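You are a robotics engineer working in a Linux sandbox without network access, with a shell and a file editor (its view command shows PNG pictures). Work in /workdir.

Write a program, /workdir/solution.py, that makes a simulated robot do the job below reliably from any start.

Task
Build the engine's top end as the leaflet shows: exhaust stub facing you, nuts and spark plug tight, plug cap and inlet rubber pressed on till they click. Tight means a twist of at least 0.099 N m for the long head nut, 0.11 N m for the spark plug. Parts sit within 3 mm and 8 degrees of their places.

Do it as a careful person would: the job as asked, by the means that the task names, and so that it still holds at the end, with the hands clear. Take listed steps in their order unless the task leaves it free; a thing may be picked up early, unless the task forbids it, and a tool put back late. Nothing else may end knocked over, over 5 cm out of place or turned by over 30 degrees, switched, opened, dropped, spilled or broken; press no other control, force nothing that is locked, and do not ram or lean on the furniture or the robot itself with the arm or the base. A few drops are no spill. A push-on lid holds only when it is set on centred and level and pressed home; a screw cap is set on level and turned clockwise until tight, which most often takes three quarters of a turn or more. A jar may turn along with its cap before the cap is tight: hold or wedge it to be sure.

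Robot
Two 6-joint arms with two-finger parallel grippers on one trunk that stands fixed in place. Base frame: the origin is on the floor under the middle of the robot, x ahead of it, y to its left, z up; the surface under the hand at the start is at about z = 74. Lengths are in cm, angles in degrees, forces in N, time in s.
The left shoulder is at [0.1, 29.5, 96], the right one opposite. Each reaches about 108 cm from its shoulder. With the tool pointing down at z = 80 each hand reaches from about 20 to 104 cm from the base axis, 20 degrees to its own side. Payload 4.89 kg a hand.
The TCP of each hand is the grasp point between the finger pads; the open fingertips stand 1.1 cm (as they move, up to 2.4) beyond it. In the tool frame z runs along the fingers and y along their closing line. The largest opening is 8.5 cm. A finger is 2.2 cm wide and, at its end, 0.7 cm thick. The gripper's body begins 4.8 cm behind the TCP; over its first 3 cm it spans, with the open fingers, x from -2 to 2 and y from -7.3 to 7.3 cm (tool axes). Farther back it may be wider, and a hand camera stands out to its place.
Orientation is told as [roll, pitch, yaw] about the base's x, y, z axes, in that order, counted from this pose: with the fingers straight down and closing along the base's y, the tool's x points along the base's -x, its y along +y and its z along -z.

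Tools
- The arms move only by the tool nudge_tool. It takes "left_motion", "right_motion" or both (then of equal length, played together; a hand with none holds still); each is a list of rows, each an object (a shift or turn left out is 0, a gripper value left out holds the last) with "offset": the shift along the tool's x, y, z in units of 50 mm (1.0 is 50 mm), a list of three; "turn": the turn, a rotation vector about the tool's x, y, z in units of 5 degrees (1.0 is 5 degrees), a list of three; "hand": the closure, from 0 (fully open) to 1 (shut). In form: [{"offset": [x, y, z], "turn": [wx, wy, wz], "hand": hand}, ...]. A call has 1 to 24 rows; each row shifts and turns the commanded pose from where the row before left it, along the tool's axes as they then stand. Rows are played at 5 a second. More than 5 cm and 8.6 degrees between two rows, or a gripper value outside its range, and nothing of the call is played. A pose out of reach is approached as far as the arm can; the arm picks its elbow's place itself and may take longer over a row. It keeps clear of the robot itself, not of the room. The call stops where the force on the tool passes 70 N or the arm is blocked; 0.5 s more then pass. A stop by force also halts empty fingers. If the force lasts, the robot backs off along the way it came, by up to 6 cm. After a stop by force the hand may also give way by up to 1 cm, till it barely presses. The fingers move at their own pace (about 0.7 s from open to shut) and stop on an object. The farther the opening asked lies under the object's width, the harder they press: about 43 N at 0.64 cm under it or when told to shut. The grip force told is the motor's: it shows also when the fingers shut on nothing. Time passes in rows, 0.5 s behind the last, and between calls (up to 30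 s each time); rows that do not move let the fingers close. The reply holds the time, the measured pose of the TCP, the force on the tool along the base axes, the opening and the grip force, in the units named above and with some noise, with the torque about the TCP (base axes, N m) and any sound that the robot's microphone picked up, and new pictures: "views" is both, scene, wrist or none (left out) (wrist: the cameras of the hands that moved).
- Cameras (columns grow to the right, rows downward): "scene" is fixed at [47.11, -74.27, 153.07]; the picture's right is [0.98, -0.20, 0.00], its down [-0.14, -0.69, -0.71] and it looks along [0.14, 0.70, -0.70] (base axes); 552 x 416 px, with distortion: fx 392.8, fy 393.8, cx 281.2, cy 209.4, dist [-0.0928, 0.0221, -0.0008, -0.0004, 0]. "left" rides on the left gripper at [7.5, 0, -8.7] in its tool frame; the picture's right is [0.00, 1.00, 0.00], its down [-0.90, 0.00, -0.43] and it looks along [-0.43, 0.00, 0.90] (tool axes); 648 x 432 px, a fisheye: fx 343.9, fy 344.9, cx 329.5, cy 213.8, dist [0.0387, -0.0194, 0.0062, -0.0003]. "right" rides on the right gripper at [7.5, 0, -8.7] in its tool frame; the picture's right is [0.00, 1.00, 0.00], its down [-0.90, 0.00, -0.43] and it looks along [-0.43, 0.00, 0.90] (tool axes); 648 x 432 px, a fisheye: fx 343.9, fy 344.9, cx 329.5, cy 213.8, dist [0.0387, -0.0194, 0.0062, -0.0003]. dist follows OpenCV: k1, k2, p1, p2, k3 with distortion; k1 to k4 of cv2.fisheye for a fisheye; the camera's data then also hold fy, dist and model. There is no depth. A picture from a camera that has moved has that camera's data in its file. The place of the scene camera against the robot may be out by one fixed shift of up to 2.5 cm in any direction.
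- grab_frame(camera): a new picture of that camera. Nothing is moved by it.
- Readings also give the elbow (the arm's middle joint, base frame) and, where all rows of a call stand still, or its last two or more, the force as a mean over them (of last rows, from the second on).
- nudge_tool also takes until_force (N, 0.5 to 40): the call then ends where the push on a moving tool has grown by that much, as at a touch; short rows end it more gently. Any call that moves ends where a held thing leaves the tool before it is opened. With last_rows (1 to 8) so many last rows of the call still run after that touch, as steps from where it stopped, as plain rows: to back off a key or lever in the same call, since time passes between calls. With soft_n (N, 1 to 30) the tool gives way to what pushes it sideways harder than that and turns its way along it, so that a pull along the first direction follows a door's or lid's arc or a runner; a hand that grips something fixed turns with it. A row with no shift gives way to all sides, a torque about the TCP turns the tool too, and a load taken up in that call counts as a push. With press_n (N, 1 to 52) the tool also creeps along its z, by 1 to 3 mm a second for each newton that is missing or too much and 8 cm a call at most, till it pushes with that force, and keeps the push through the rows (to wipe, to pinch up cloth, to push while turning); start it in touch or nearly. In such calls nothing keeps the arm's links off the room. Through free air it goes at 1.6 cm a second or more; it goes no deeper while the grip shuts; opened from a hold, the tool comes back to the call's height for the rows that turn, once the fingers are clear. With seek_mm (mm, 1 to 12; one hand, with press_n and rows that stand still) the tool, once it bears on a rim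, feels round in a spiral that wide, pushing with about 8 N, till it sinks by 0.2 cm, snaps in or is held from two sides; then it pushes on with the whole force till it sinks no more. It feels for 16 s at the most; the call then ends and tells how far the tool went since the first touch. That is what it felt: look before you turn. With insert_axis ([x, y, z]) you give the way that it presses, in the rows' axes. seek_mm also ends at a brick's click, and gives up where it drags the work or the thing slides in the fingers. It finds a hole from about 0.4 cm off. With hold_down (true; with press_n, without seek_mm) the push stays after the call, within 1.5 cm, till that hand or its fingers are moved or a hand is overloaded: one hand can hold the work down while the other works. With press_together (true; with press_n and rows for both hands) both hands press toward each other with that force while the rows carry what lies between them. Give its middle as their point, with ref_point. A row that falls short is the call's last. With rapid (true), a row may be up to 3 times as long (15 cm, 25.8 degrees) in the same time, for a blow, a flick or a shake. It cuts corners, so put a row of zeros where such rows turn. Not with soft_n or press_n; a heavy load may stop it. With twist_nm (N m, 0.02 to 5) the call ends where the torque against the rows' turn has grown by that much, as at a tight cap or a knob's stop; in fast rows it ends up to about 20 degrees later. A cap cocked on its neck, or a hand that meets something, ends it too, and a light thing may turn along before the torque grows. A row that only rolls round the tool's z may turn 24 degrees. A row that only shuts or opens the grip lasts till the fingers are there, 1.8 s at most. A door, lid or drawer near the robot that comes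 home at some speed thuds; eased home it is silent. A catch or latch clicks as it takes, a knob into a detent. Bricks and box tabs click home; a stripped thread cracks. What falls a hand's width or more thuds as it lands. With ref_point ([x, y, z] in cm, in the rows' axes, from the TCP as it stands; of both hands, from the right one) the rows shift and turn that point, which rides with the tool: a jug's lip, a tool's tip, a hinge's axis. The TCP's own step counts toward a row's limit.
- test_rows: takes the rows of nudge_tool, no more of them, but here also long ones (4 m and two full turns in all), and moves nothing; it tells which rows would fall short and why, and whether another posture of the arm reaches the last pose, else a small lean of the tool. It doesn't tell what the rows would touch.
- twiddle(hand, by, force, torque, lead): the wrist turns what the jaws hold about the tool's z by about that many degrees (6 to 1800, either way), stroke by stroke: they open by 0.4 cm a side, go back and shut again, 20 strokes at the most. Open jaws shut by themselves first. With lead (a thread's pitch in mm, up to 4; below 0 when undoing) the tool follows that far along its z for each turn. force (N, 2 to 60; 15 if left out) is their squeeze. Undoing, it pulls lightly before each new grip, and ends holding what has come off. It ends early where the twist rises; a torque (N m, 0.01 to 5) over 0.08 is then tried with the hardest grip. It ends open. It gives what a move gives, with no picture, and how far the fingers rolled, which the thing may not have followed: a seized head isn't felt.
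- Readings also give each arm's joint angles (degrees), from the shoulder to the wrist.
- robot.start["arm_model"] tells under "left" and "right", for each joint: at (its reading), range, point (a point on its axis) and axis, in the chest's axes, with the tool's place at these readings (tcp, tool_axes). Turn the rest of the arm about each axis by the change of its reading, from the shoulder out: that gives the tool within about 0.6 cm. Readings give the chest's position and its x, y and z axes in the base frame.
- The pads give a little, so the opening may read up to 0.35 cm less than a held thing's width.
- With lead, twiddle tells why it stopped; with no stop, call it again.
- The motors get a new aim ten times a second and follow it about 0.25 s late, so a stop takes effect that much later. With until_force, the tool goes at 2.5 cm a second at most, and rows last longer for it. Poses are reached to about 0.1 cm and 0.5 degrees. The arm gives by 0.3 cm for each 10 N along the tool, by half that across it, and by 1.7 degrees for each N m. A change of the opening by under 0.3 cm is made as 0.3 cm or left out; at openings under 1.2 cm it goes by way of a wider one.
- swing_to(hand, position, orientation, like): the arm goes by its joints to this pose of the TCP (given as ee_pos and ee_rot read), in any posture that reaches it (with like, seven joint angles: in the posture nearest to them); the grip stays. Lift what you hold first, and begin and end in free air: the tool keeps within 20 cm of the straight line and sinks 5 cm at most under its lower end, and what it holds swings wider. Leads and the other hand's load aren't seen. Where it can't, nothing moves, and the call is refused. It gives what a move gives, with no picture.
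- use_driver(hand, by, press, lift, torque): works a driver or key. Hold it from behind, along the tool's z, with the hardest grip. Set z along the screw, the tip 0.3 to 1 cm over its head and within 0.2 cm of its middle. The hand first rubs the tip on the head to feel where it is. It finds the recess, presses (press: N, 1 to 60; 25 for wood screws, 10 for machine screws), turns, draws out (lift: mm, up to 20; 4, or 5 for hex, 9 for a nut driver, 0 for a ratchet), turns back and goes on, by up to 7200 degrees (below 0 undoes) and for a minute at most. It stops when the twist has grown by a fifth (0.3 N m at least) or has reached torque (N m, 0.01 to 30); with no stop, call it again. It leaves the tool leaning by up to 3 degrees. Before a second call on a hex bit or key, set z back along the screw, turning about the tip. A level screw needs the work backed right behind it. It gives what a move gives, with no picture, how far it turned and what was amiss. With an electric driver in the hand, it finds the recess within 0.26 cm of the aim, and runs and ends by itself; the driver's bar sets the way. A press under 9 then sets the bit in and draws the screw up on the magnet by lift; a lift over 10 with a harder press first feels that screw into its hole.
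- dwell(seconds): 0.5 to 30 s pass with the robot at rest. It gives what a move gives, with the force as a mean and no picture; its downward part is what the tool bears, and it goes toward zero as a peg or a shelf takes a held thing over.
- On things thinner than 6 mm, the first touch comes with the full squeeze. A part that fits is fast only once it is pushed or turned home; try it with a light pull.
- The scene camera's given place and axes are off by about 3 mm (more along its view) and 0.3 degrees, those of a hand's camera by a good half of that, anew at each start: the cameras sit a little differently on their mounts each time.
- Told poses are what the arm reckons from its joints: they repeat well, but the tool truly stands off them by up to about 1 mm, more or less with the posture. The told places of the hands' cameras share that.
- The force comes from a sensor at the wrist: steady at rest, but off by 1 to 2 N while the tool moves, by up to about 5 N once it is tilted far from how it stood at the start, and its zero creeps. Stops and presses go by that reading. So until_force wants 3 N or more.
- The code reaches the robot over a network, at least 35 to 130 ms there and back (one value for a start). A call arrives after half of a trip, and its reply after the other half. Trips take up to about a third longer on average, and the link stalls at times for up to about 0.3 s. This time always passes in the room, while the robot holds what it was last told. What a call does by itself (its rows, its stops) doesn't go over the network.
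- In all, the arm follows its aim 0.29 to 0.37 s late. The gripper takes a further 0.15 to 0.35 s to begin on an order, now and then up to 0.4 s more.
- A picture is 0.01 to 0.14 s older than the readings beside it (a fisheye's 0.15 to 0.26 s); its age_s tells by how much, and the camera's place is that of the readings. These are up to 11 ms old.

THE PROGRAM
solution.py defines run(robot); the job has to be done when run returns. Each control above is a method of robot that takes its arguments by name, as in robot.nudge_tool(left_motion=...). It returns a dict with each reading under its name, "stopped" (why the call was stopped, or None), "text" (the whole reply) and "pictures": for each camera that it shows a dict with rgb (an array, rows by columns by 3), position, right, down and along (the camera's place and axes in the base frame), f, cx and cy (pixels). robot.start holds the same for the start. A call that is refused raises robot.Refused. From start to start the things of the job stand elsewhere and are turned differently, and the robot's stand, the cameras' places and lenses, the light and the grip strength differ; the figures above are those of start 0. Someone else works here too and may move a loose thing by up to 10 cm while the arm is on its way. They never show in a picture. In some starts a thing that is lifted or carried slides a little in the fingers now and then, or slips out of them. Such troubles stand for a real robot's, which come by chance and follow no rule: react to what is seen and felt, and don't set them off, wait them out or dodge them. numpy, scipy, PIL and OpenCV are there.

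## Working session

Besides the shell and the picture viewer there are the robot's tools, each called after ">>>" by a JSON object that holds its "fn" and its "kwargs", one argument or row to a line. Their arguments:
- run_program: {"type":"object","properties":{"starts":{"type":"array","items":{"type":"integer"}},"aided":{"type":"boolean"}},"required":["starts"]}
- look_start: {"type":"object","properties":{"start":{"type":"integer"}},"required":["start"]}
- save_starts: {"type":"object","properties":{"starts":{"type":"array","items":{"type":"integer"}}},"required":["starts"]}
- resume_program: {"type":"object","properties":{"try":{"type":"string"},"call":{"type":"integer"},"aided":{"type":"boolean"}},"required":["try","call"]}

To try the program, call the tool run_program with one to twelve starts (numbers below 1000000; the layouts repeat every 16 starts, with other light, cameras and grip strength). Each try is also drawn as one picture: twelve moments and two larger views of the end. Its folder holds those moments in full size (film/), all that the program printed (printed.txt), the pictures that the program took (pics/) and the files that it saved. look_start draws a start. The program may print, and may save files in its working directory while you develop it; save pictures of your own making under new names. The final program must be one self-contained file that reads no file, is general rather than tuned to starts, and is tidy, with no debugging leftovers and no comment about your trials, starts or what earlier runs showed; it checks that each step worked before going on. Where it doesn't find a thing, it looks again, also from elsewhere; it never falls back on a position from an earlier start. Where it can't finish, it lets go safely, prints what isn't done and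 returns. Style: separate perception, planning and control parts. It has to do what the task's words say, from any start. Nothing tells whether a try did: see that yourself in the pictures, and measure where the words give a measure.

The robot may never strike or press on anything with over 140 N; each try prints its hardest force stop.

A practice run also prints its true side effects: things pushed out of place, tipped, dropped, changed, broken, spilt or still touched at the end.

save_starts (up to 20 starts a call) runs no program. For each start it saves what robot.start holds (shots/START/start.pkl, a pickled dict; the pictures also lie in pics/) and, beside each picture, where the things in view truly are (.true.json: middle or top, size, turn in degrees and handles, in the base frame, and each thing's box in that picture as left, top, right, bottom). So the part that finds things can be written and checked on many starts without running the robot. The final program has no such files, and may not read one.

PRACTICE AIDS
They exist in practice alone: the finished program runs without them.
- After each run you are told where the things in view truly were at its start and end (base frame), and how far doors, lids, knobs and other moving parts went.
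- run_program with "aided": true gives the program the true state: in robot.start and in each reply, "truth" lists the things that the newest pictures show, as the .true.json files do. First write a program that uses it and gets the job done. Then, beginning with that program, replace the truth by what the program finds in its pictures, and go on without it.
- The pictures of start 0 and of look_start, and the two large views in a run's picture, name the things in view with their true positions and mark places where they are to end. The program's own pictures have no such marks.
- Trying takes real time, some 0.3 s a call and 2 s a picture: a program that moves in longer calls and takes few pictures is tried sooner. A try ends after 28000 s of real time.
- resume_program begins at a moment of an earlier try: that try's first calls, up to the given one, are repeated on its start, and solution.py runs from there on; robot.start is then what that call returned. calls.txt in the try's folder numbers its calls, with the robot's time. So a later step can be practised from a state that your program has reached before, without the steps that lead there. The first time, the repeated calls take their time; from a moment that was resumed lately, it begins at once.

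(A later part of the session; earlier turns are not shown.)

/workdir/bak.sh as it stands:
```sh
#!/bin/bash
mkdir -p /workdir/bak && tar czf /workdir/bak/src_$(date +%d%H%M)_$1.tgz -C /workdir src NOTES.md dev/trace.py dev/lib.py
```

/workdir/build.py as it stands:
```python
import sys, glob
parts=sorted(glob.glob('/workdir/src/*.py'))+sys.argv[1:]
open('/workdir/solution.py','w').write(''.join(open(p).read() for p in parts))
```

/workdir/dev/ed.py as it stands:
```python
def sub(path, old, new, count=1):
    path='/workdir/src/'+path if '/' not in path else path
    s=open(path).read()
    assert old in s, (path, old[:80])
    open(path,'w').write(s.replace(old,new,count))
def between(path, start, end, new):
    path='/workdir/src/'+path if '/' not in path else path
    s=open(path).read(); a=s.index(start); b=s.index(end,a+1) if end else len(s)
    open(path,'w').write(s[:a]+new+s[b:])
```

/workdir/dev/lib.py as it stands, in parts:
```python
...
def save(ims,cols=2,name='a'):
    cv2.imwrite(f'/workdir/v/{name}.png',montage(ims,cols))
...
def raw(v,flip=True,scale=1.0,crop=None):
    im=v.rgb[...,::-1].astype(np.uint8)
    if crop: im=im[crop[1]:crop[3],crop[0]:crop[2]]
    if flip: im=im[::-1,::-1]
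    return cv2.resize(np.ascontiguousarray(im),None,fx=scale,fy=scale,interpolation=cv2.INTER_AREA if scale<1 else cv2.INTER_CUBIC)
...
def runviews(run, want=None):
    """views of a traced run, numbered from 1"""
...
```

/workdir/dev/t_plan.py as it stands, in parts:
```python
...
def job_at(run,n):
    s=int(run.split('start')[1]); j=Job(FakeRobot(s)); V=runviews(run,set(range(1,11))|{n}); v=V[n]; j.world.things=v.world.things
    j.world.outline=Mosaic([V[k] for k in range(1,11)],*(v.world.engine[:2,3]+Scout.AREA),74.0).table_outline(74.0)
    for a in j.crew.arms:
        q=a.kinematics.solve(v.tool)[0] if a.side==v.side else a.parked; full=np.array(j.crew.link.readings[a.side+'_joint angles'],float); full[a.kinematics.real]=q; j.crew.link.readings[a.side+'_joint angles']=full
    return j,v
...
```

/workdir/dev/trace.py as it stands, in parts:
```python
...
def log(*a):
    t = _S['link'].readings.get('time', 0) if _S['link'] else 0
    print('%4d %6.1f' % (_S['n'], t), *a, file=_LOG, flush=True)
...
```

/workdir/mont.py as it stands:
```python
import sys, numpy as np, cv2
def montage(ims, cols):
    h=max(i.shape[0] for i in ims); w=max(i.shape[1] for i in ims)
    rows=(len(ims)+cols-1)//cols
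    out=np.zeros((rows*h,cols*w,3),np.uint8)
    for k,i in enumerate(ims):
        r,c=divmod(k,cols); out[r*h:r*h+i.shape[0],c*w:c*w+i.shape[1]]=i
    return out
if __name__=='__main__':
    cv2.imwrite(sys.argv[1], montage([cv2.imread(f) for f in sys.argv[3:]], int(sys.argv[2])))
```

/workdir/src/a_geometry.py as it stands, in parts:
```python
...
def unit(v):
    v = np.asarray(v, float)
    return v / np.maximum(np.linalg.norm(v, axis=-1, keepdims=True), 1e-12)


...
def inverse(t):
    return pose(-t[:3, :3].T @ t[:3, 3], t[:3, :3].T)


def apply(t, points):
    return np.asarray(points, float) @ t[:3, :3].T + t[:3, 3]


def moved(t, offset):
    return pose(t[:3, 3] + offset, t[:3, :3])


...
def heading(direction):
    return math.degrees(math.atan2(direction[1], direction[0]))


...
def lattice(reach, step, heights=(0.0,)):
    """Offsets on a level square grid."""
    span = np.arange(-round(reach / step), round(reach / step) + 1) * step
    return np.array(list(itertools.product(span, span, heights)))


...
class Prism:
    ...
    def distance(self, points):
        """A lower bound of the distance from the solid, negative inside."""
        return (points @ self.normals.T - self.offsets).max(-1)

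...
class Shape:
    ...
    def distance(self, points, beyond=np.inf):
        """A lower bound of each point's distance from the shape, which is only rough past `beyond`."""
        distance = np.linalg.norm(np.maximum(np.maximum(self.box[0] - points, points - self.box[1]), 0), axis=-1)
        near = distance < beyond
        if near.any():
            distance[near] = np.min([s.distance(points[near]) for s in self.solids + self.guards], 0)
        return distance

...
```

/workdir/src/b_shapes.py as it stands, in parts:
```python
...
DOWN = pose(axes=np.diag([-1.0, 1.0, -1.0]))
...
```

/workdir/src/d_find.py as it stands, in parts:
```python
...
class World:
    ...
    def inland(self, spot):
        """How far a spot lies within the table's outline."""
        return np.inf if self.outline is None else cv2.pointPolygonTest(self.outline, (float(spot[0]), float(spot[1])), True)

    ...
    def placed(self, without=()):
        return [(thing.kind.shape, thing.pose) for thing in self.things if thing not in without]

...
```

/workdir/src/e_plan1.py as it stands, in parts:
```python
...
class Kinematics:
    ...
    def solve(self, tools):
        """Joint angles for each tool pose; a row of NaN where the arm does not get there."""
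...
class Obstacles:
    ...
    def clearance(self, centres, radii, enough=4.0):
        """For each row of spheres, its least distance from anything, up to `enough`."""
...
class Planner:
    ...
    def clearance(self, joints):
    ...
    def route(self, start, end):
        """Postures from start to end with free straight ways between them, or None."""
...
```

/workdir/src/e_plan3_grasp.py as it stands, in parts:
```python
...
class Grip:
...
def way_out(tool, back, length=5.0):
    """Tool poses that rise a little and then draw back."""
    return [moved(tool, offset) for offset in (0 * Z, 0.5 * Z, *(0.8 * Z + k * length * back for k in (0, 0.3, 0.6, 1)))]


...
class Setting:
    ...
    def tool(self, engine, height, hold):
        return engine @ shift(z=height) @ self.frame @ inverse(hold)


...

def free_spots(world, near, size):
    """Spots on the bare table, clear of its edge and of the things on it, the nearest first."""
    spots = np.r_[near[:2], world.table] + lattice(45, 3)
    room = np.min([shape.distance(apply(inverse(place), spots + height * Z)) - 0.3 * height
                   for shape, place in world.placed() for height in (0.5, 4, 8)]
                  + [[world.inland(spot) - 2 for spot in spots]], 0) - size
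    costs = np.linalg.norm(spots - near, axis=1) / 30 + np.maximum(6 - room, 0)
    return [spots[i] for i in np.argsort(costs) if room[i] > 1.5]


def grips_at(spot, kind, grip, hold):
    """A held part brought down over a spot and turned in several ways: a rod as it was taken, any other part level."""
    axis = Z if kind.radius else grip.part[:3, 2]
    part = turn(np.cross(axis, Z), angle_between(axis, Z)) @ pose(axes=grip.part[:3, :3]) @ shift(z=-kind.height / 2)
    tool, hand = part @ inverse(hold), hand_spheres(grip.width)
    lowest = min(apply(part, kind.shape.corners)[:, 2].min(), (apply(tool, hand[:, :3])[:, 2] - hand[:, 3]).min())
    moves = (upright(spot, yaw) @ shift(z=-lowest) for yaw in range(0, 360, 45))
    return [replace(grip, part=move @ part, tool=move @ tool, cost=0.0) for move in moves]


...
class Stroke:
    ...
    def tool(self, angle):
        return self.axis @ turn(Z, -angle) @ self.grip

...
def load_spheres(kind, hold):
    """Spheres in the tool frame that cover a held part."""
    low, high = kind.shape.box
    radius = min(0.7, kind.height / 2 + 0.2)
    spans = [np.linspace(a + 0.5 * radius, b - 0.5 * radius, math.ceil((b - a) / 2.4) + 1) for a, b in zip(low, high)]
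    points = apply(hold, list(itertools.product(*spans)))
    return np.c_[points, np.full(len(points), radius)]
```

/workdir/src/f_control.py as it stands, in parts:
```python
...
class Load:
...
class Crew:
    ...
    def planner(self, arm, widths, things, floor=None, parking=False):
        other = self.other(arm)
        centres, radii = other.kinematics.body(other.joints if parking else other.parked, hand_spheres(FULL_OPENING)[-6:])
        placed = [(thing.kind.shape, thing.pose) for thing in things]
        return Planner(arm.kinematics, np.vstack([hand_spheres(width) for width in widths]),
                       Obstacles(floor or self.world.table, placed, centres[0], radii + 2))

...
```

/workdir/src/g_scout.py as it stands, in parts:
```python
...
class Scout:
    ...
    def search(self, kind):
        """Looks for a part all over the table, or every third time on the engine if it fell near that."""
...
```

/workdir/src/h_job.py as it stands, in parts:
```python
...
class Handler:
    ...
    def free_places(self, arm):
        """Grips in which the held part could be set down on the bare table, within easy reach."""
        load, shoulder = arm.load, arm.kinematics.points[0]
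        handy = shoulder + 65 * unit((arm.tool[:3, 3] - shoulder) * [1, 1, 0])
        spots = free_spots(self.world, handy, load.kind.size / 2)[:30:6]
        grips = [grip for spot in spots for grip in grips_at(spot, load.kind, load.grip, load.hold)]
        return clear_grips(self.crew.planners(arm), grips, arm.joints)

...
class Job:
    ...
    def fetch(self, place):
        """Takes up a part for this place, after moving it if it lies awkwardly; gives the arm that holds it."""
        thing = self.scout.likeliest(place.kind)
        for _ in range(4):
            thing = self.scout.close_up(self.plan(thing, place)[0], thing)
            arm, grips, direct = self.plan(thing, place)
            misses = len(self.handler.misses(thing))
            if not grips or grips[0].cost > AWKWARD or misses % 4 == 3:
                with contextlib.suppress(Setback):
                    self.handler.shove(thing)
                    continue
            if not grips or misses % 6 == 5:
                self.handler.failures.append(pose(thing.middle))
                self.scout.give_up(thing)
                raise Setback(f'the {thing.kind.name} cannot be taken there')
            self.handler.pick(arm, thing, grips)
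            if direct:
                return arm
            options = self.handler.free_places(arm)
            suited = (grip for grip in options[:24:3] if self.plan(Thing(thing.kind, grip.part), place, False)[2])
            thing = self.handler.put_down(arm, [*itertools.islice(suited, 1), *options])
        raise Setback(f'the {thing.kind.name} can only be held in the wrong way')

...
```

```bash
cd /workdir && cat > /tmp/a.py <<'E'
import re,glob,numpy as np
for f in sorted(glob.glob('/workdir/runs/033*/log.txt')):
    L=open(f).read().split('\n')
    for i,l in enumerate(L):
        if '-- pick' in l and 'shallow' in l:
            out=[]; lean=re.search(r'lean (\d+)',L[i-1])[1]
            for k in L[i+1:i+14]:
                m=re.search(r"\. [lr] \d+ (\{.*\})? *\[ *\S+ +\S+ +(\S+) *\] w (\S+) g (\S+) F \[ *\S+ +\S+ +(\S+) *\]",k)
                if m and (out or '3}' in k): out.append('z%s w%s g%s F%s'%m.groups()[1:])
                if 'SETBACK' in k or 'held v' in k: out.append(k[12:40]); break
            if 'SETB' in out[-1] or 'w1.5' in out[1]: print(f.split('/')[-2][-2:],l.split()[0],lean,' | '.join(out)[:150])
E
python3 /tmp/a.py; grep -n "no free way" -B6 runs/033_start46/log.txt | cut -c1-150 | head -16
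```

```text
46 383 13 z76.53 w3.0 g0.2 F0.4 | z76.7 w1.23 g3.0 F12.3 | z76.65 w3.08 g0.1 F0.1 | SETBACK the fingers missed t
46 439 13 z76.55 w3.0 g0.1 F0.1 | z76.71 w1.2 g2.4 F12.1 | z76.78 w3.04 g0.2 F-0.4 | SETBACK the fingers missed t
46 457 13 z76.51 w3.04 g0.0 F-0.5 | z76.59 w1.56 g10.7 F9.8 | z77.09 w1.56 g34.6 F-0.7 | held v82 s0.69 n70 d[-0.05  
48 84 13 z76.5 w3.64 g0.7 F1.5 | z76.63 w2.24 g41.7 F8.9 | z76.76 w2.8 g1.4 F0.8 | z76.8 w0.0 g33.6 F2. | z77.85 w0.0 g35.4 F0.8 | SETBACK the green gasket sli
48 307 13 z76.54 w3.4 g0.1 F0.5 | z76.62 w1.96 g20.5 F8. | z77.1 w1.92 g44.2 F-1.1 | z80.42 w0.0 g13.1 F-0.2 | SETBACK the copper gasket sl
48 329 13 z76.54 w3.4 g0.1 F0.4 | z76.62 w1.72 g0.0 F8.1 | z76.63 w3.32 g0.0 F0.3 | SETBACK the fingers missed t
48 369 13 z76.53 w3.04 g0.0 F-0.1 | z76.73 w1.24 g0.3 F3.4 | z76.74 w3.04 g0.1 F-0.9 | SETBACK the fingers missed t
48 386 13 z76.53 w3.0 g0.2 F-0.4 | z76.7 w1.48 g0.5 F10.6 | z76.65 w3.08 g0.0 F-0.8 | SETBACK the fingers missed t
48 417 13 z76.53 w3.0 g0.0 F0. | z76.77 w1.4 g0.0 F2.1 | z76.65 w3.0 g0.0 F-0.7 | SETBACK the fingers missed t
48 434 13 z76.51 w3.04 g0.1 F-0.1 | z76.61 w1.56 g3.2 F0.6 | z77.04 w1.56 g43.0 F-1.1 | held v80 s0.69 n69 d[-0.4  -
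133- 201  425.8 -- pick [74.17 25.32 75.78] z1.00
134- 202  433.1    . l 24  [74.22 28.93 84.69] w 3.33 g 0.0 F [-0.4 -0.2  0.2] Tz 0.04 
135- 205  436.7 again v39 s0.97/0.99 d[-0.12  0.01 -0.  ]
136- 207  440.4    . l 7 {'until_force': 5} [74.37 28.32 77.96] w 3.33 g 0.0 F [-0.1 -0.2 -0.9] Tz 0.02 
137- 208  442.0    . l 2  [74.36 28.32 77.96] w 1.96 g 34.8 F [ 0.3 -0.1 -0.9] Tz 0.03 
138- 212  446.3 held v40 s0.66 n193 d[-0.04  0.01  0.  ] a0.7
139: 212  446.3 SETBACK the left arm has no free way
--
206- 314  658.0 again v57 s0.98/0.99 d[-0.   -0.01 -0.  ]
207- 316  661.8    . l 7 {'until_force': 5} [83.5  28.71 76.73] w 3.4 g 0.1 F [-0.5  1.  -1. ] Tz 0.01 
208- 317  664.3    . l 10 {'until_force': 3} [83.5  28.73 76.51] w 3.4 g 0.1 F [-0.5  0.9 -0.4] Tz 0.02 stopped in row 9 (left hand): TOUCH
209- 319  667.3    . l 2  [83.53 28.67 76.6 ] w 1.96 g 20.4 F [-2.8 -0.8  7.3] Tz 0.01 
210- 322  672.0    . l 2  [83.51 28.7  77.04] w 1.96 g 34.7 F [-0.6  1.  -1.8] Tz -0.02 
211- 325  675.5 held v58 s0.97 n184 d[-0.05 -0.02  0.  ] a0.1
212: 325  675.5 SETBACK the left arm has no free way
--
```

```bash
cd /workdir && cat > /tmp/a.py <<'E'
import re
exec(open('/workdir/dev/lib.py').read())
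for run in ('033_start46','033_start48','032_start46','032_start48'):
    L=open(f'/workdir/runs/{run}/log.txt').read().split('\n'); R=[]
    for i,l in enumerate(L):
        m=re.search(r'again v(\d+) s(\S+) d(.*)',l)
        if m:
            w=[re.search(r' w (\S+) g',k)[1] for k in L[i+1:i+9] if re.search(r' w (\S+) g',k)]; w=[x for x in w if float(x)<2.5][:1]
            if any("'until_force': 3" in k for k in L[i+1:i+5]): R.append((int(m[1]),m[2],m[3],w))
    V=runviews(run,{r[0] for r in R}); out=[]
    for n,s,d,w in R:
        t=V[n].tool; lean=np.degrees(np.arcsin(t[2,0]))
        if 8<abs(lean)<20 and w and float(w[0])<1.9 and (run<'033' and len(out)<5 or run>'033'): out.append('v%d lean%.0f roll%.1f yaw%.0f at%s %s %s w%s'%(n,lean,np.degrees(np.arcsin(t[2,1])),heading(t[:3,1]),t[:2,3].round(0),s,d,w[0]))
    print(run,*out,sep='\n  ')
E
python3 /tmp/a.py
```

```text
033_start46
  v69 lean13 roll-0.1 yaw165 at[ 53. -63.] 0.95/0.94 [-0.02 -0.01 -0.  ] w1.23
  v78 lean13 roll-0.0 yaw165 at[ 50. -67.] 0.95/0.97 [ 0. -0. -0.] w1.2
  v81 lean13 roll0.0 yaw-165 at[ 50. -68.] 0.89/0.96 [-0.01 -0.05 -0.  ] w1.56
033_start48
  v61 lean13 roll-0.1 yaw155 at[82. 10.] 0.98/0.87 [-0.03 -0.   -0.  ] w1.72
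  v68 lean13 roll0.1 yaw30 at[ 68. -58.] 0.93/0.97 [-0.02 -0.   -0.  ] w1.24
  v71 lean13 roll-0.1 yaw-15 at[ 68. -58.] 0.95/0.76 [-0.03  0.03 -0.  ] w1.48
  v76 lean13 roll-0.2 yaw15 at[ 69. -54.] 0.94/0.97 [-0.04  0.02 -0.  ] w1.4
  v79 lean13 roll0.2 yaw-15 at[ 68. -54.] 0.92/0.91 [ 0.04 -0.   -0.  ] w1.56
032_start46
  v41 lean10 roll-0.2 yaw-150 at[ 81. -39.] 0.95/0.94 [-0.    0.01 -0.  ] w1.44
  v44 lean10 roll0.1 yaw180 at[ 82. -39.] 0.93/0.96 [-0.   -0.02 -0.  ] w1.56
  v47 lean10 roll-0.1 yaw-150 at[ 82. -39.] 0.95/0.97 [ 0.04  0.02 -0.  ] w1.81
  v50 lean10 roll-0.2 yaw-180 at[ 81. -39.] 0.95/0.94 [-0.02  0.01 -0.  ] w1.56
  v53 lean10 roll-0.3 yaw-150 at[ 80. -39.] 0.95/0.97 [ 0.01 -0.   -0.  ] w1.77
032_start48
  v41 lean10 roll-0.1 yaw-180 at[ 74. -56.] 0.95/0.97 [-0.02  0.03 -0.  ] w1.56
  v44 lean10 roll-0.1 yaw-180 at[ 74. -56.] 0.95/0.97 [-0.01  0.01 -0.  ] w1.56
  v47 lean10 roll-0.1 yaw180 at[ 74. -56.] 0.94/0.97 [-0.    0.01 -0.  ] w1.56
  v50 lean10 roll0.3 yaw180 at[ 74. -56.] 0.95/0.97 [-0.01  0.01 -0.  ] w1.56
  v53 lean10 roll-0.2 yaw180 at[ 74. -56.] 0.95/0.97 [-0.01 -0.01 -0.  ] w1.84
```

```bash
cd /workdir && cat > /tmp/a.py <<'E'
import sys; sys.argv=['x']
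exec(open('/workdir/dev/t_plan.py').read().split("if __name__")[0])
for run,n in (('033_start46',40),('033_start46',58)):
    j,v=job_at(run,n); arm=j.crew.arms[0]; kind,hold=v.load
    arm.link.readings['left_ee_pos']=v.tool[:3,3]; arm.link.readings['left_width']=v.width
    arm.link.readings['left_ee_rot']=Rotation.from_matrix((v.tool@inverse(DOWN))[:3,:3]).as_euler('xyz',degrees=True)
    part=moved(v.tool@hold,-5.8*Z); arm.load=Load(kind,Grip(part,part@inverse(hold),1.94,0),hold,1.96)
    G=j.handler.free_places(arm); print(len(G),[g.part[:3,3].round(1).tolist() for g in G[:7]])
    P=j.crew.planner(arm,[1.96],j.world.things); P.hand=np.vstack([P.hand,load_spheres(kind,hold)])
    print('start',P.clearance(arm.joints))
    for g in G[:6]:
        q=arm.kinematics.solve(way_out(g.tool,g.back)[-1])[0]; print(q.round(0),P.clearance(q),P.route(arm.joints,q) is not None)
    shoulder=arm.kinematics.points[0]; handy=shoulder+65*unit((arm.tool[:3,3]-shoulder)*[1,1,0]); print(handy,np.round(free_spots(j.world,handy,4)[:30:6]).tolist())
E
OMP_NUM_THREADS=1 python3 /tmp/a.py
```

```text
0 []
start [4.]
[69.754 29.225 96.   ] []
0 []
start [3.696]
[69.95  30.246 96.   ] []
```

```bash
cd /workdir && cat > /tmp/e.py <<'E'
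exec(open('/workdir/dev/ed.py').read())
between('e_plan3_grasp.py','def free_spots(','def grips_at(','''def free_spots(world, near, size):
    """Spots on the bare table, clear of its edge and of the things on it, the nearest and roomiest first."""
    spots = np.r_[near[:2], world.table] + lattice(45, 2.5)
    rooms = np.array([[shape.distance(apply(inverse(place), spots + height * Z)) for shape, place in world.placed()]
                      for height in (0.5, 4, 8)]).min(1)
    rooms = np.minimum(rooms, [world.inland(spot) - 1 for spot in spots]) - size
    costs = np.linalg.norm(spots - near, axis=1) / 30 + np.maximum(np.array([[6], [7], [8]]) - rooms, 0).max(0)
    return [spots[i] for i in np.argsort(costs) if rooms[:2, i].min() > 1]


''')
sub('h_job.py',"load.kind.size / 2)[:30:6]","load.kind.size / 2)[:30:5]")
sub('h_job.py',"misses % 6 == 5","misses % 9 == 8")
E
python3 /tmp/e.py; OMP_NUM_THREADS=1 python3 /tmp/a.py; grep -n "the red\|cap" runs/033_start48/log.txt | head -3 | cut -c1-200; python3 - <<'E'
import sys; sys.argv=['x']
exec(open('/workdir/dev/lib.py').read())
V=runviews('033_start48',set(range(62,70))); ims=[]
for n,v in V.items():
    im=raw(v,scale=0.55); cv2.putText(im,str(n),(4,16),0,0.55,(0,0,255),2); ims.append(im)
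save(ims,4)
E
```

```text
39 [[62.3, 24.2, 74.2], [62.3, 26.7, 74.2], [62.3, 24.2, 74.2], [62.3, 26.7, 74.2], [62.3, 24.2, 74.2], [62.3, 26.7, 74.2], [62.3, 24.2, 74.2]]
start [4.]
[  2.  29. 104. 133.  90. -48.] [3.235] True
[ -0.  28. 105. 133.  90. -50.] [4.] True
[  1.  27. 108. 135.  90.  -4.] [4.] True
[ -1.  26. 109. 135.  90.  -6.] [4.] True
[  2.  25. 111. 136.  90.  42.] [3.236] True
[ -1.  24. 113. 136.  90.  39.] [4.] True
[69.754 29.225 96.   ] [[90.0, 27.0, 74.0], [90.0, 22.0, 74.0], [90.0, 29.0, 74.0]]
126 [[85.0, 22.7, 74.0], [85.0, 22.7, 74.0], [87.5, 27.7, 74.0], [87.5, 27.7, 74.0], [87.5, 22.7, 74.0], [87.5, 22.7, 74.0], [90.0, 30.2, 74.0]]
start [3.696]
[   6.   47.   75.  131.  100. -133.] [2.193] True
[   6.   47.   74.  130.  100. -133.] [2.687] True
[   2.   48.   73.  130.   99. -136.] [4.] True
[   2.   49.   71.  129.   99. -137.] [4.] True
[   6.   50.   70.  128.  100. -133.] [1.767] True
[   5.   50.   68.  127.  100. -133.] [2.432] True
[69.95  30.246 96.   ] [[87.0, 23.0, 74.0], [62.0, 28.0, 74.0], [60.0, 28.0, 74.0], [90.0, 20.0, 74.0]]
19:  30   47.0 detect plug cap v[9, 10]: [ 59.25 -40.43  75.9 ] c0.67 s0.83 z-0.00
```

View /workdir/v/a.png

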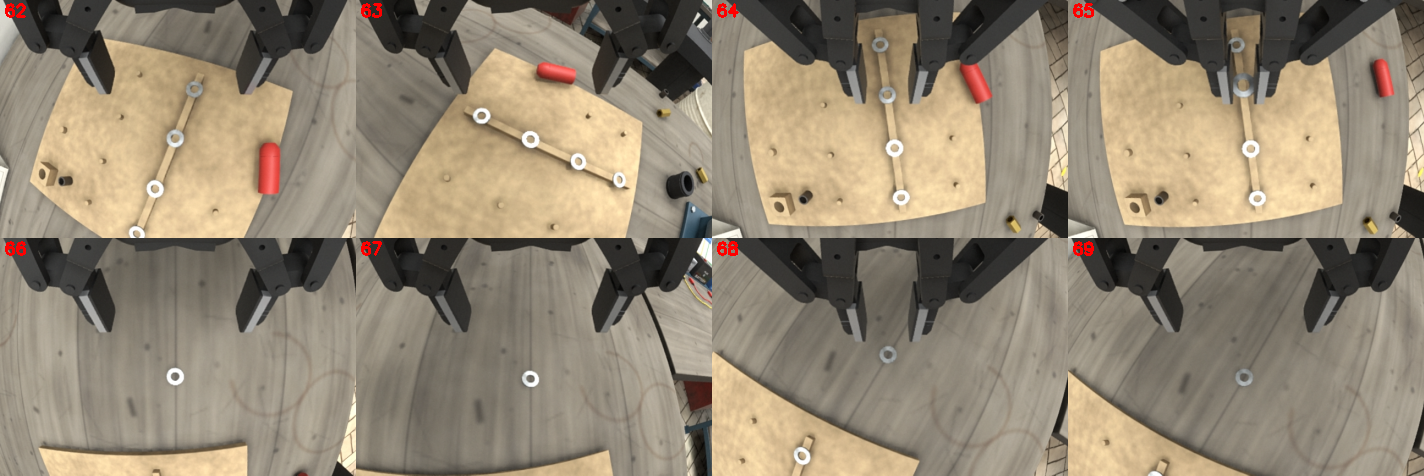

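```bash
cd /workdir && OMP_NUM_THREADS=1 python3 dev/t_tilt.py | cut -c1-170; ./bak.sh search_rework; python3 build.py dev/trace.py
```

```text
48 (66, 67) head (67.1, 25.6, 75.9) 1s d[-0.1  0.  -0. ] t6 c0.51 s0.86 SURE
48 (68, 69) head (67.1, 25.6, 75.9) 1s d[-0.1  0.1 -0. ] t6 c0.48 s0.85 SURE
48 (83, 84) head (67.1, 25.6, 75.9) 2s d[-0.1  0.  -0. ] t6 c0.46 s0.87 SURE
46 (58, 59) green gasket (45.2, 20, 75.8) 0s 
46 (58, 59, 60, 61) green gasket (45.2, 20, 75.8) 13s 
37 (104, 105, 106, 107) barrel (86.1, 18.8, 78.6) 33s d[-0.9 -1.  -0.2] t11 c0.41 s0.92 SURE; d[-18.3  18.8  -1.2] t0 c0.06 s0.19 
54 (94, 95, 96, 97) barrel (83.8, 38.6, 77.8) 4s d[-1.3 -0.1  0. ] t6 c0.47 s0.93 SURE
37 (104, 105) barrel (86.1, 18.8, 78.6) 2s d[-1.  -1.  -0.2] t11 c0.36 s0.97 SURE
54 (94, 95) barrel (83.8, 38.6, 77.8) 2s d[-1.2 -0.1 -0. ] t6 c0.46 s0.95 SURE
```

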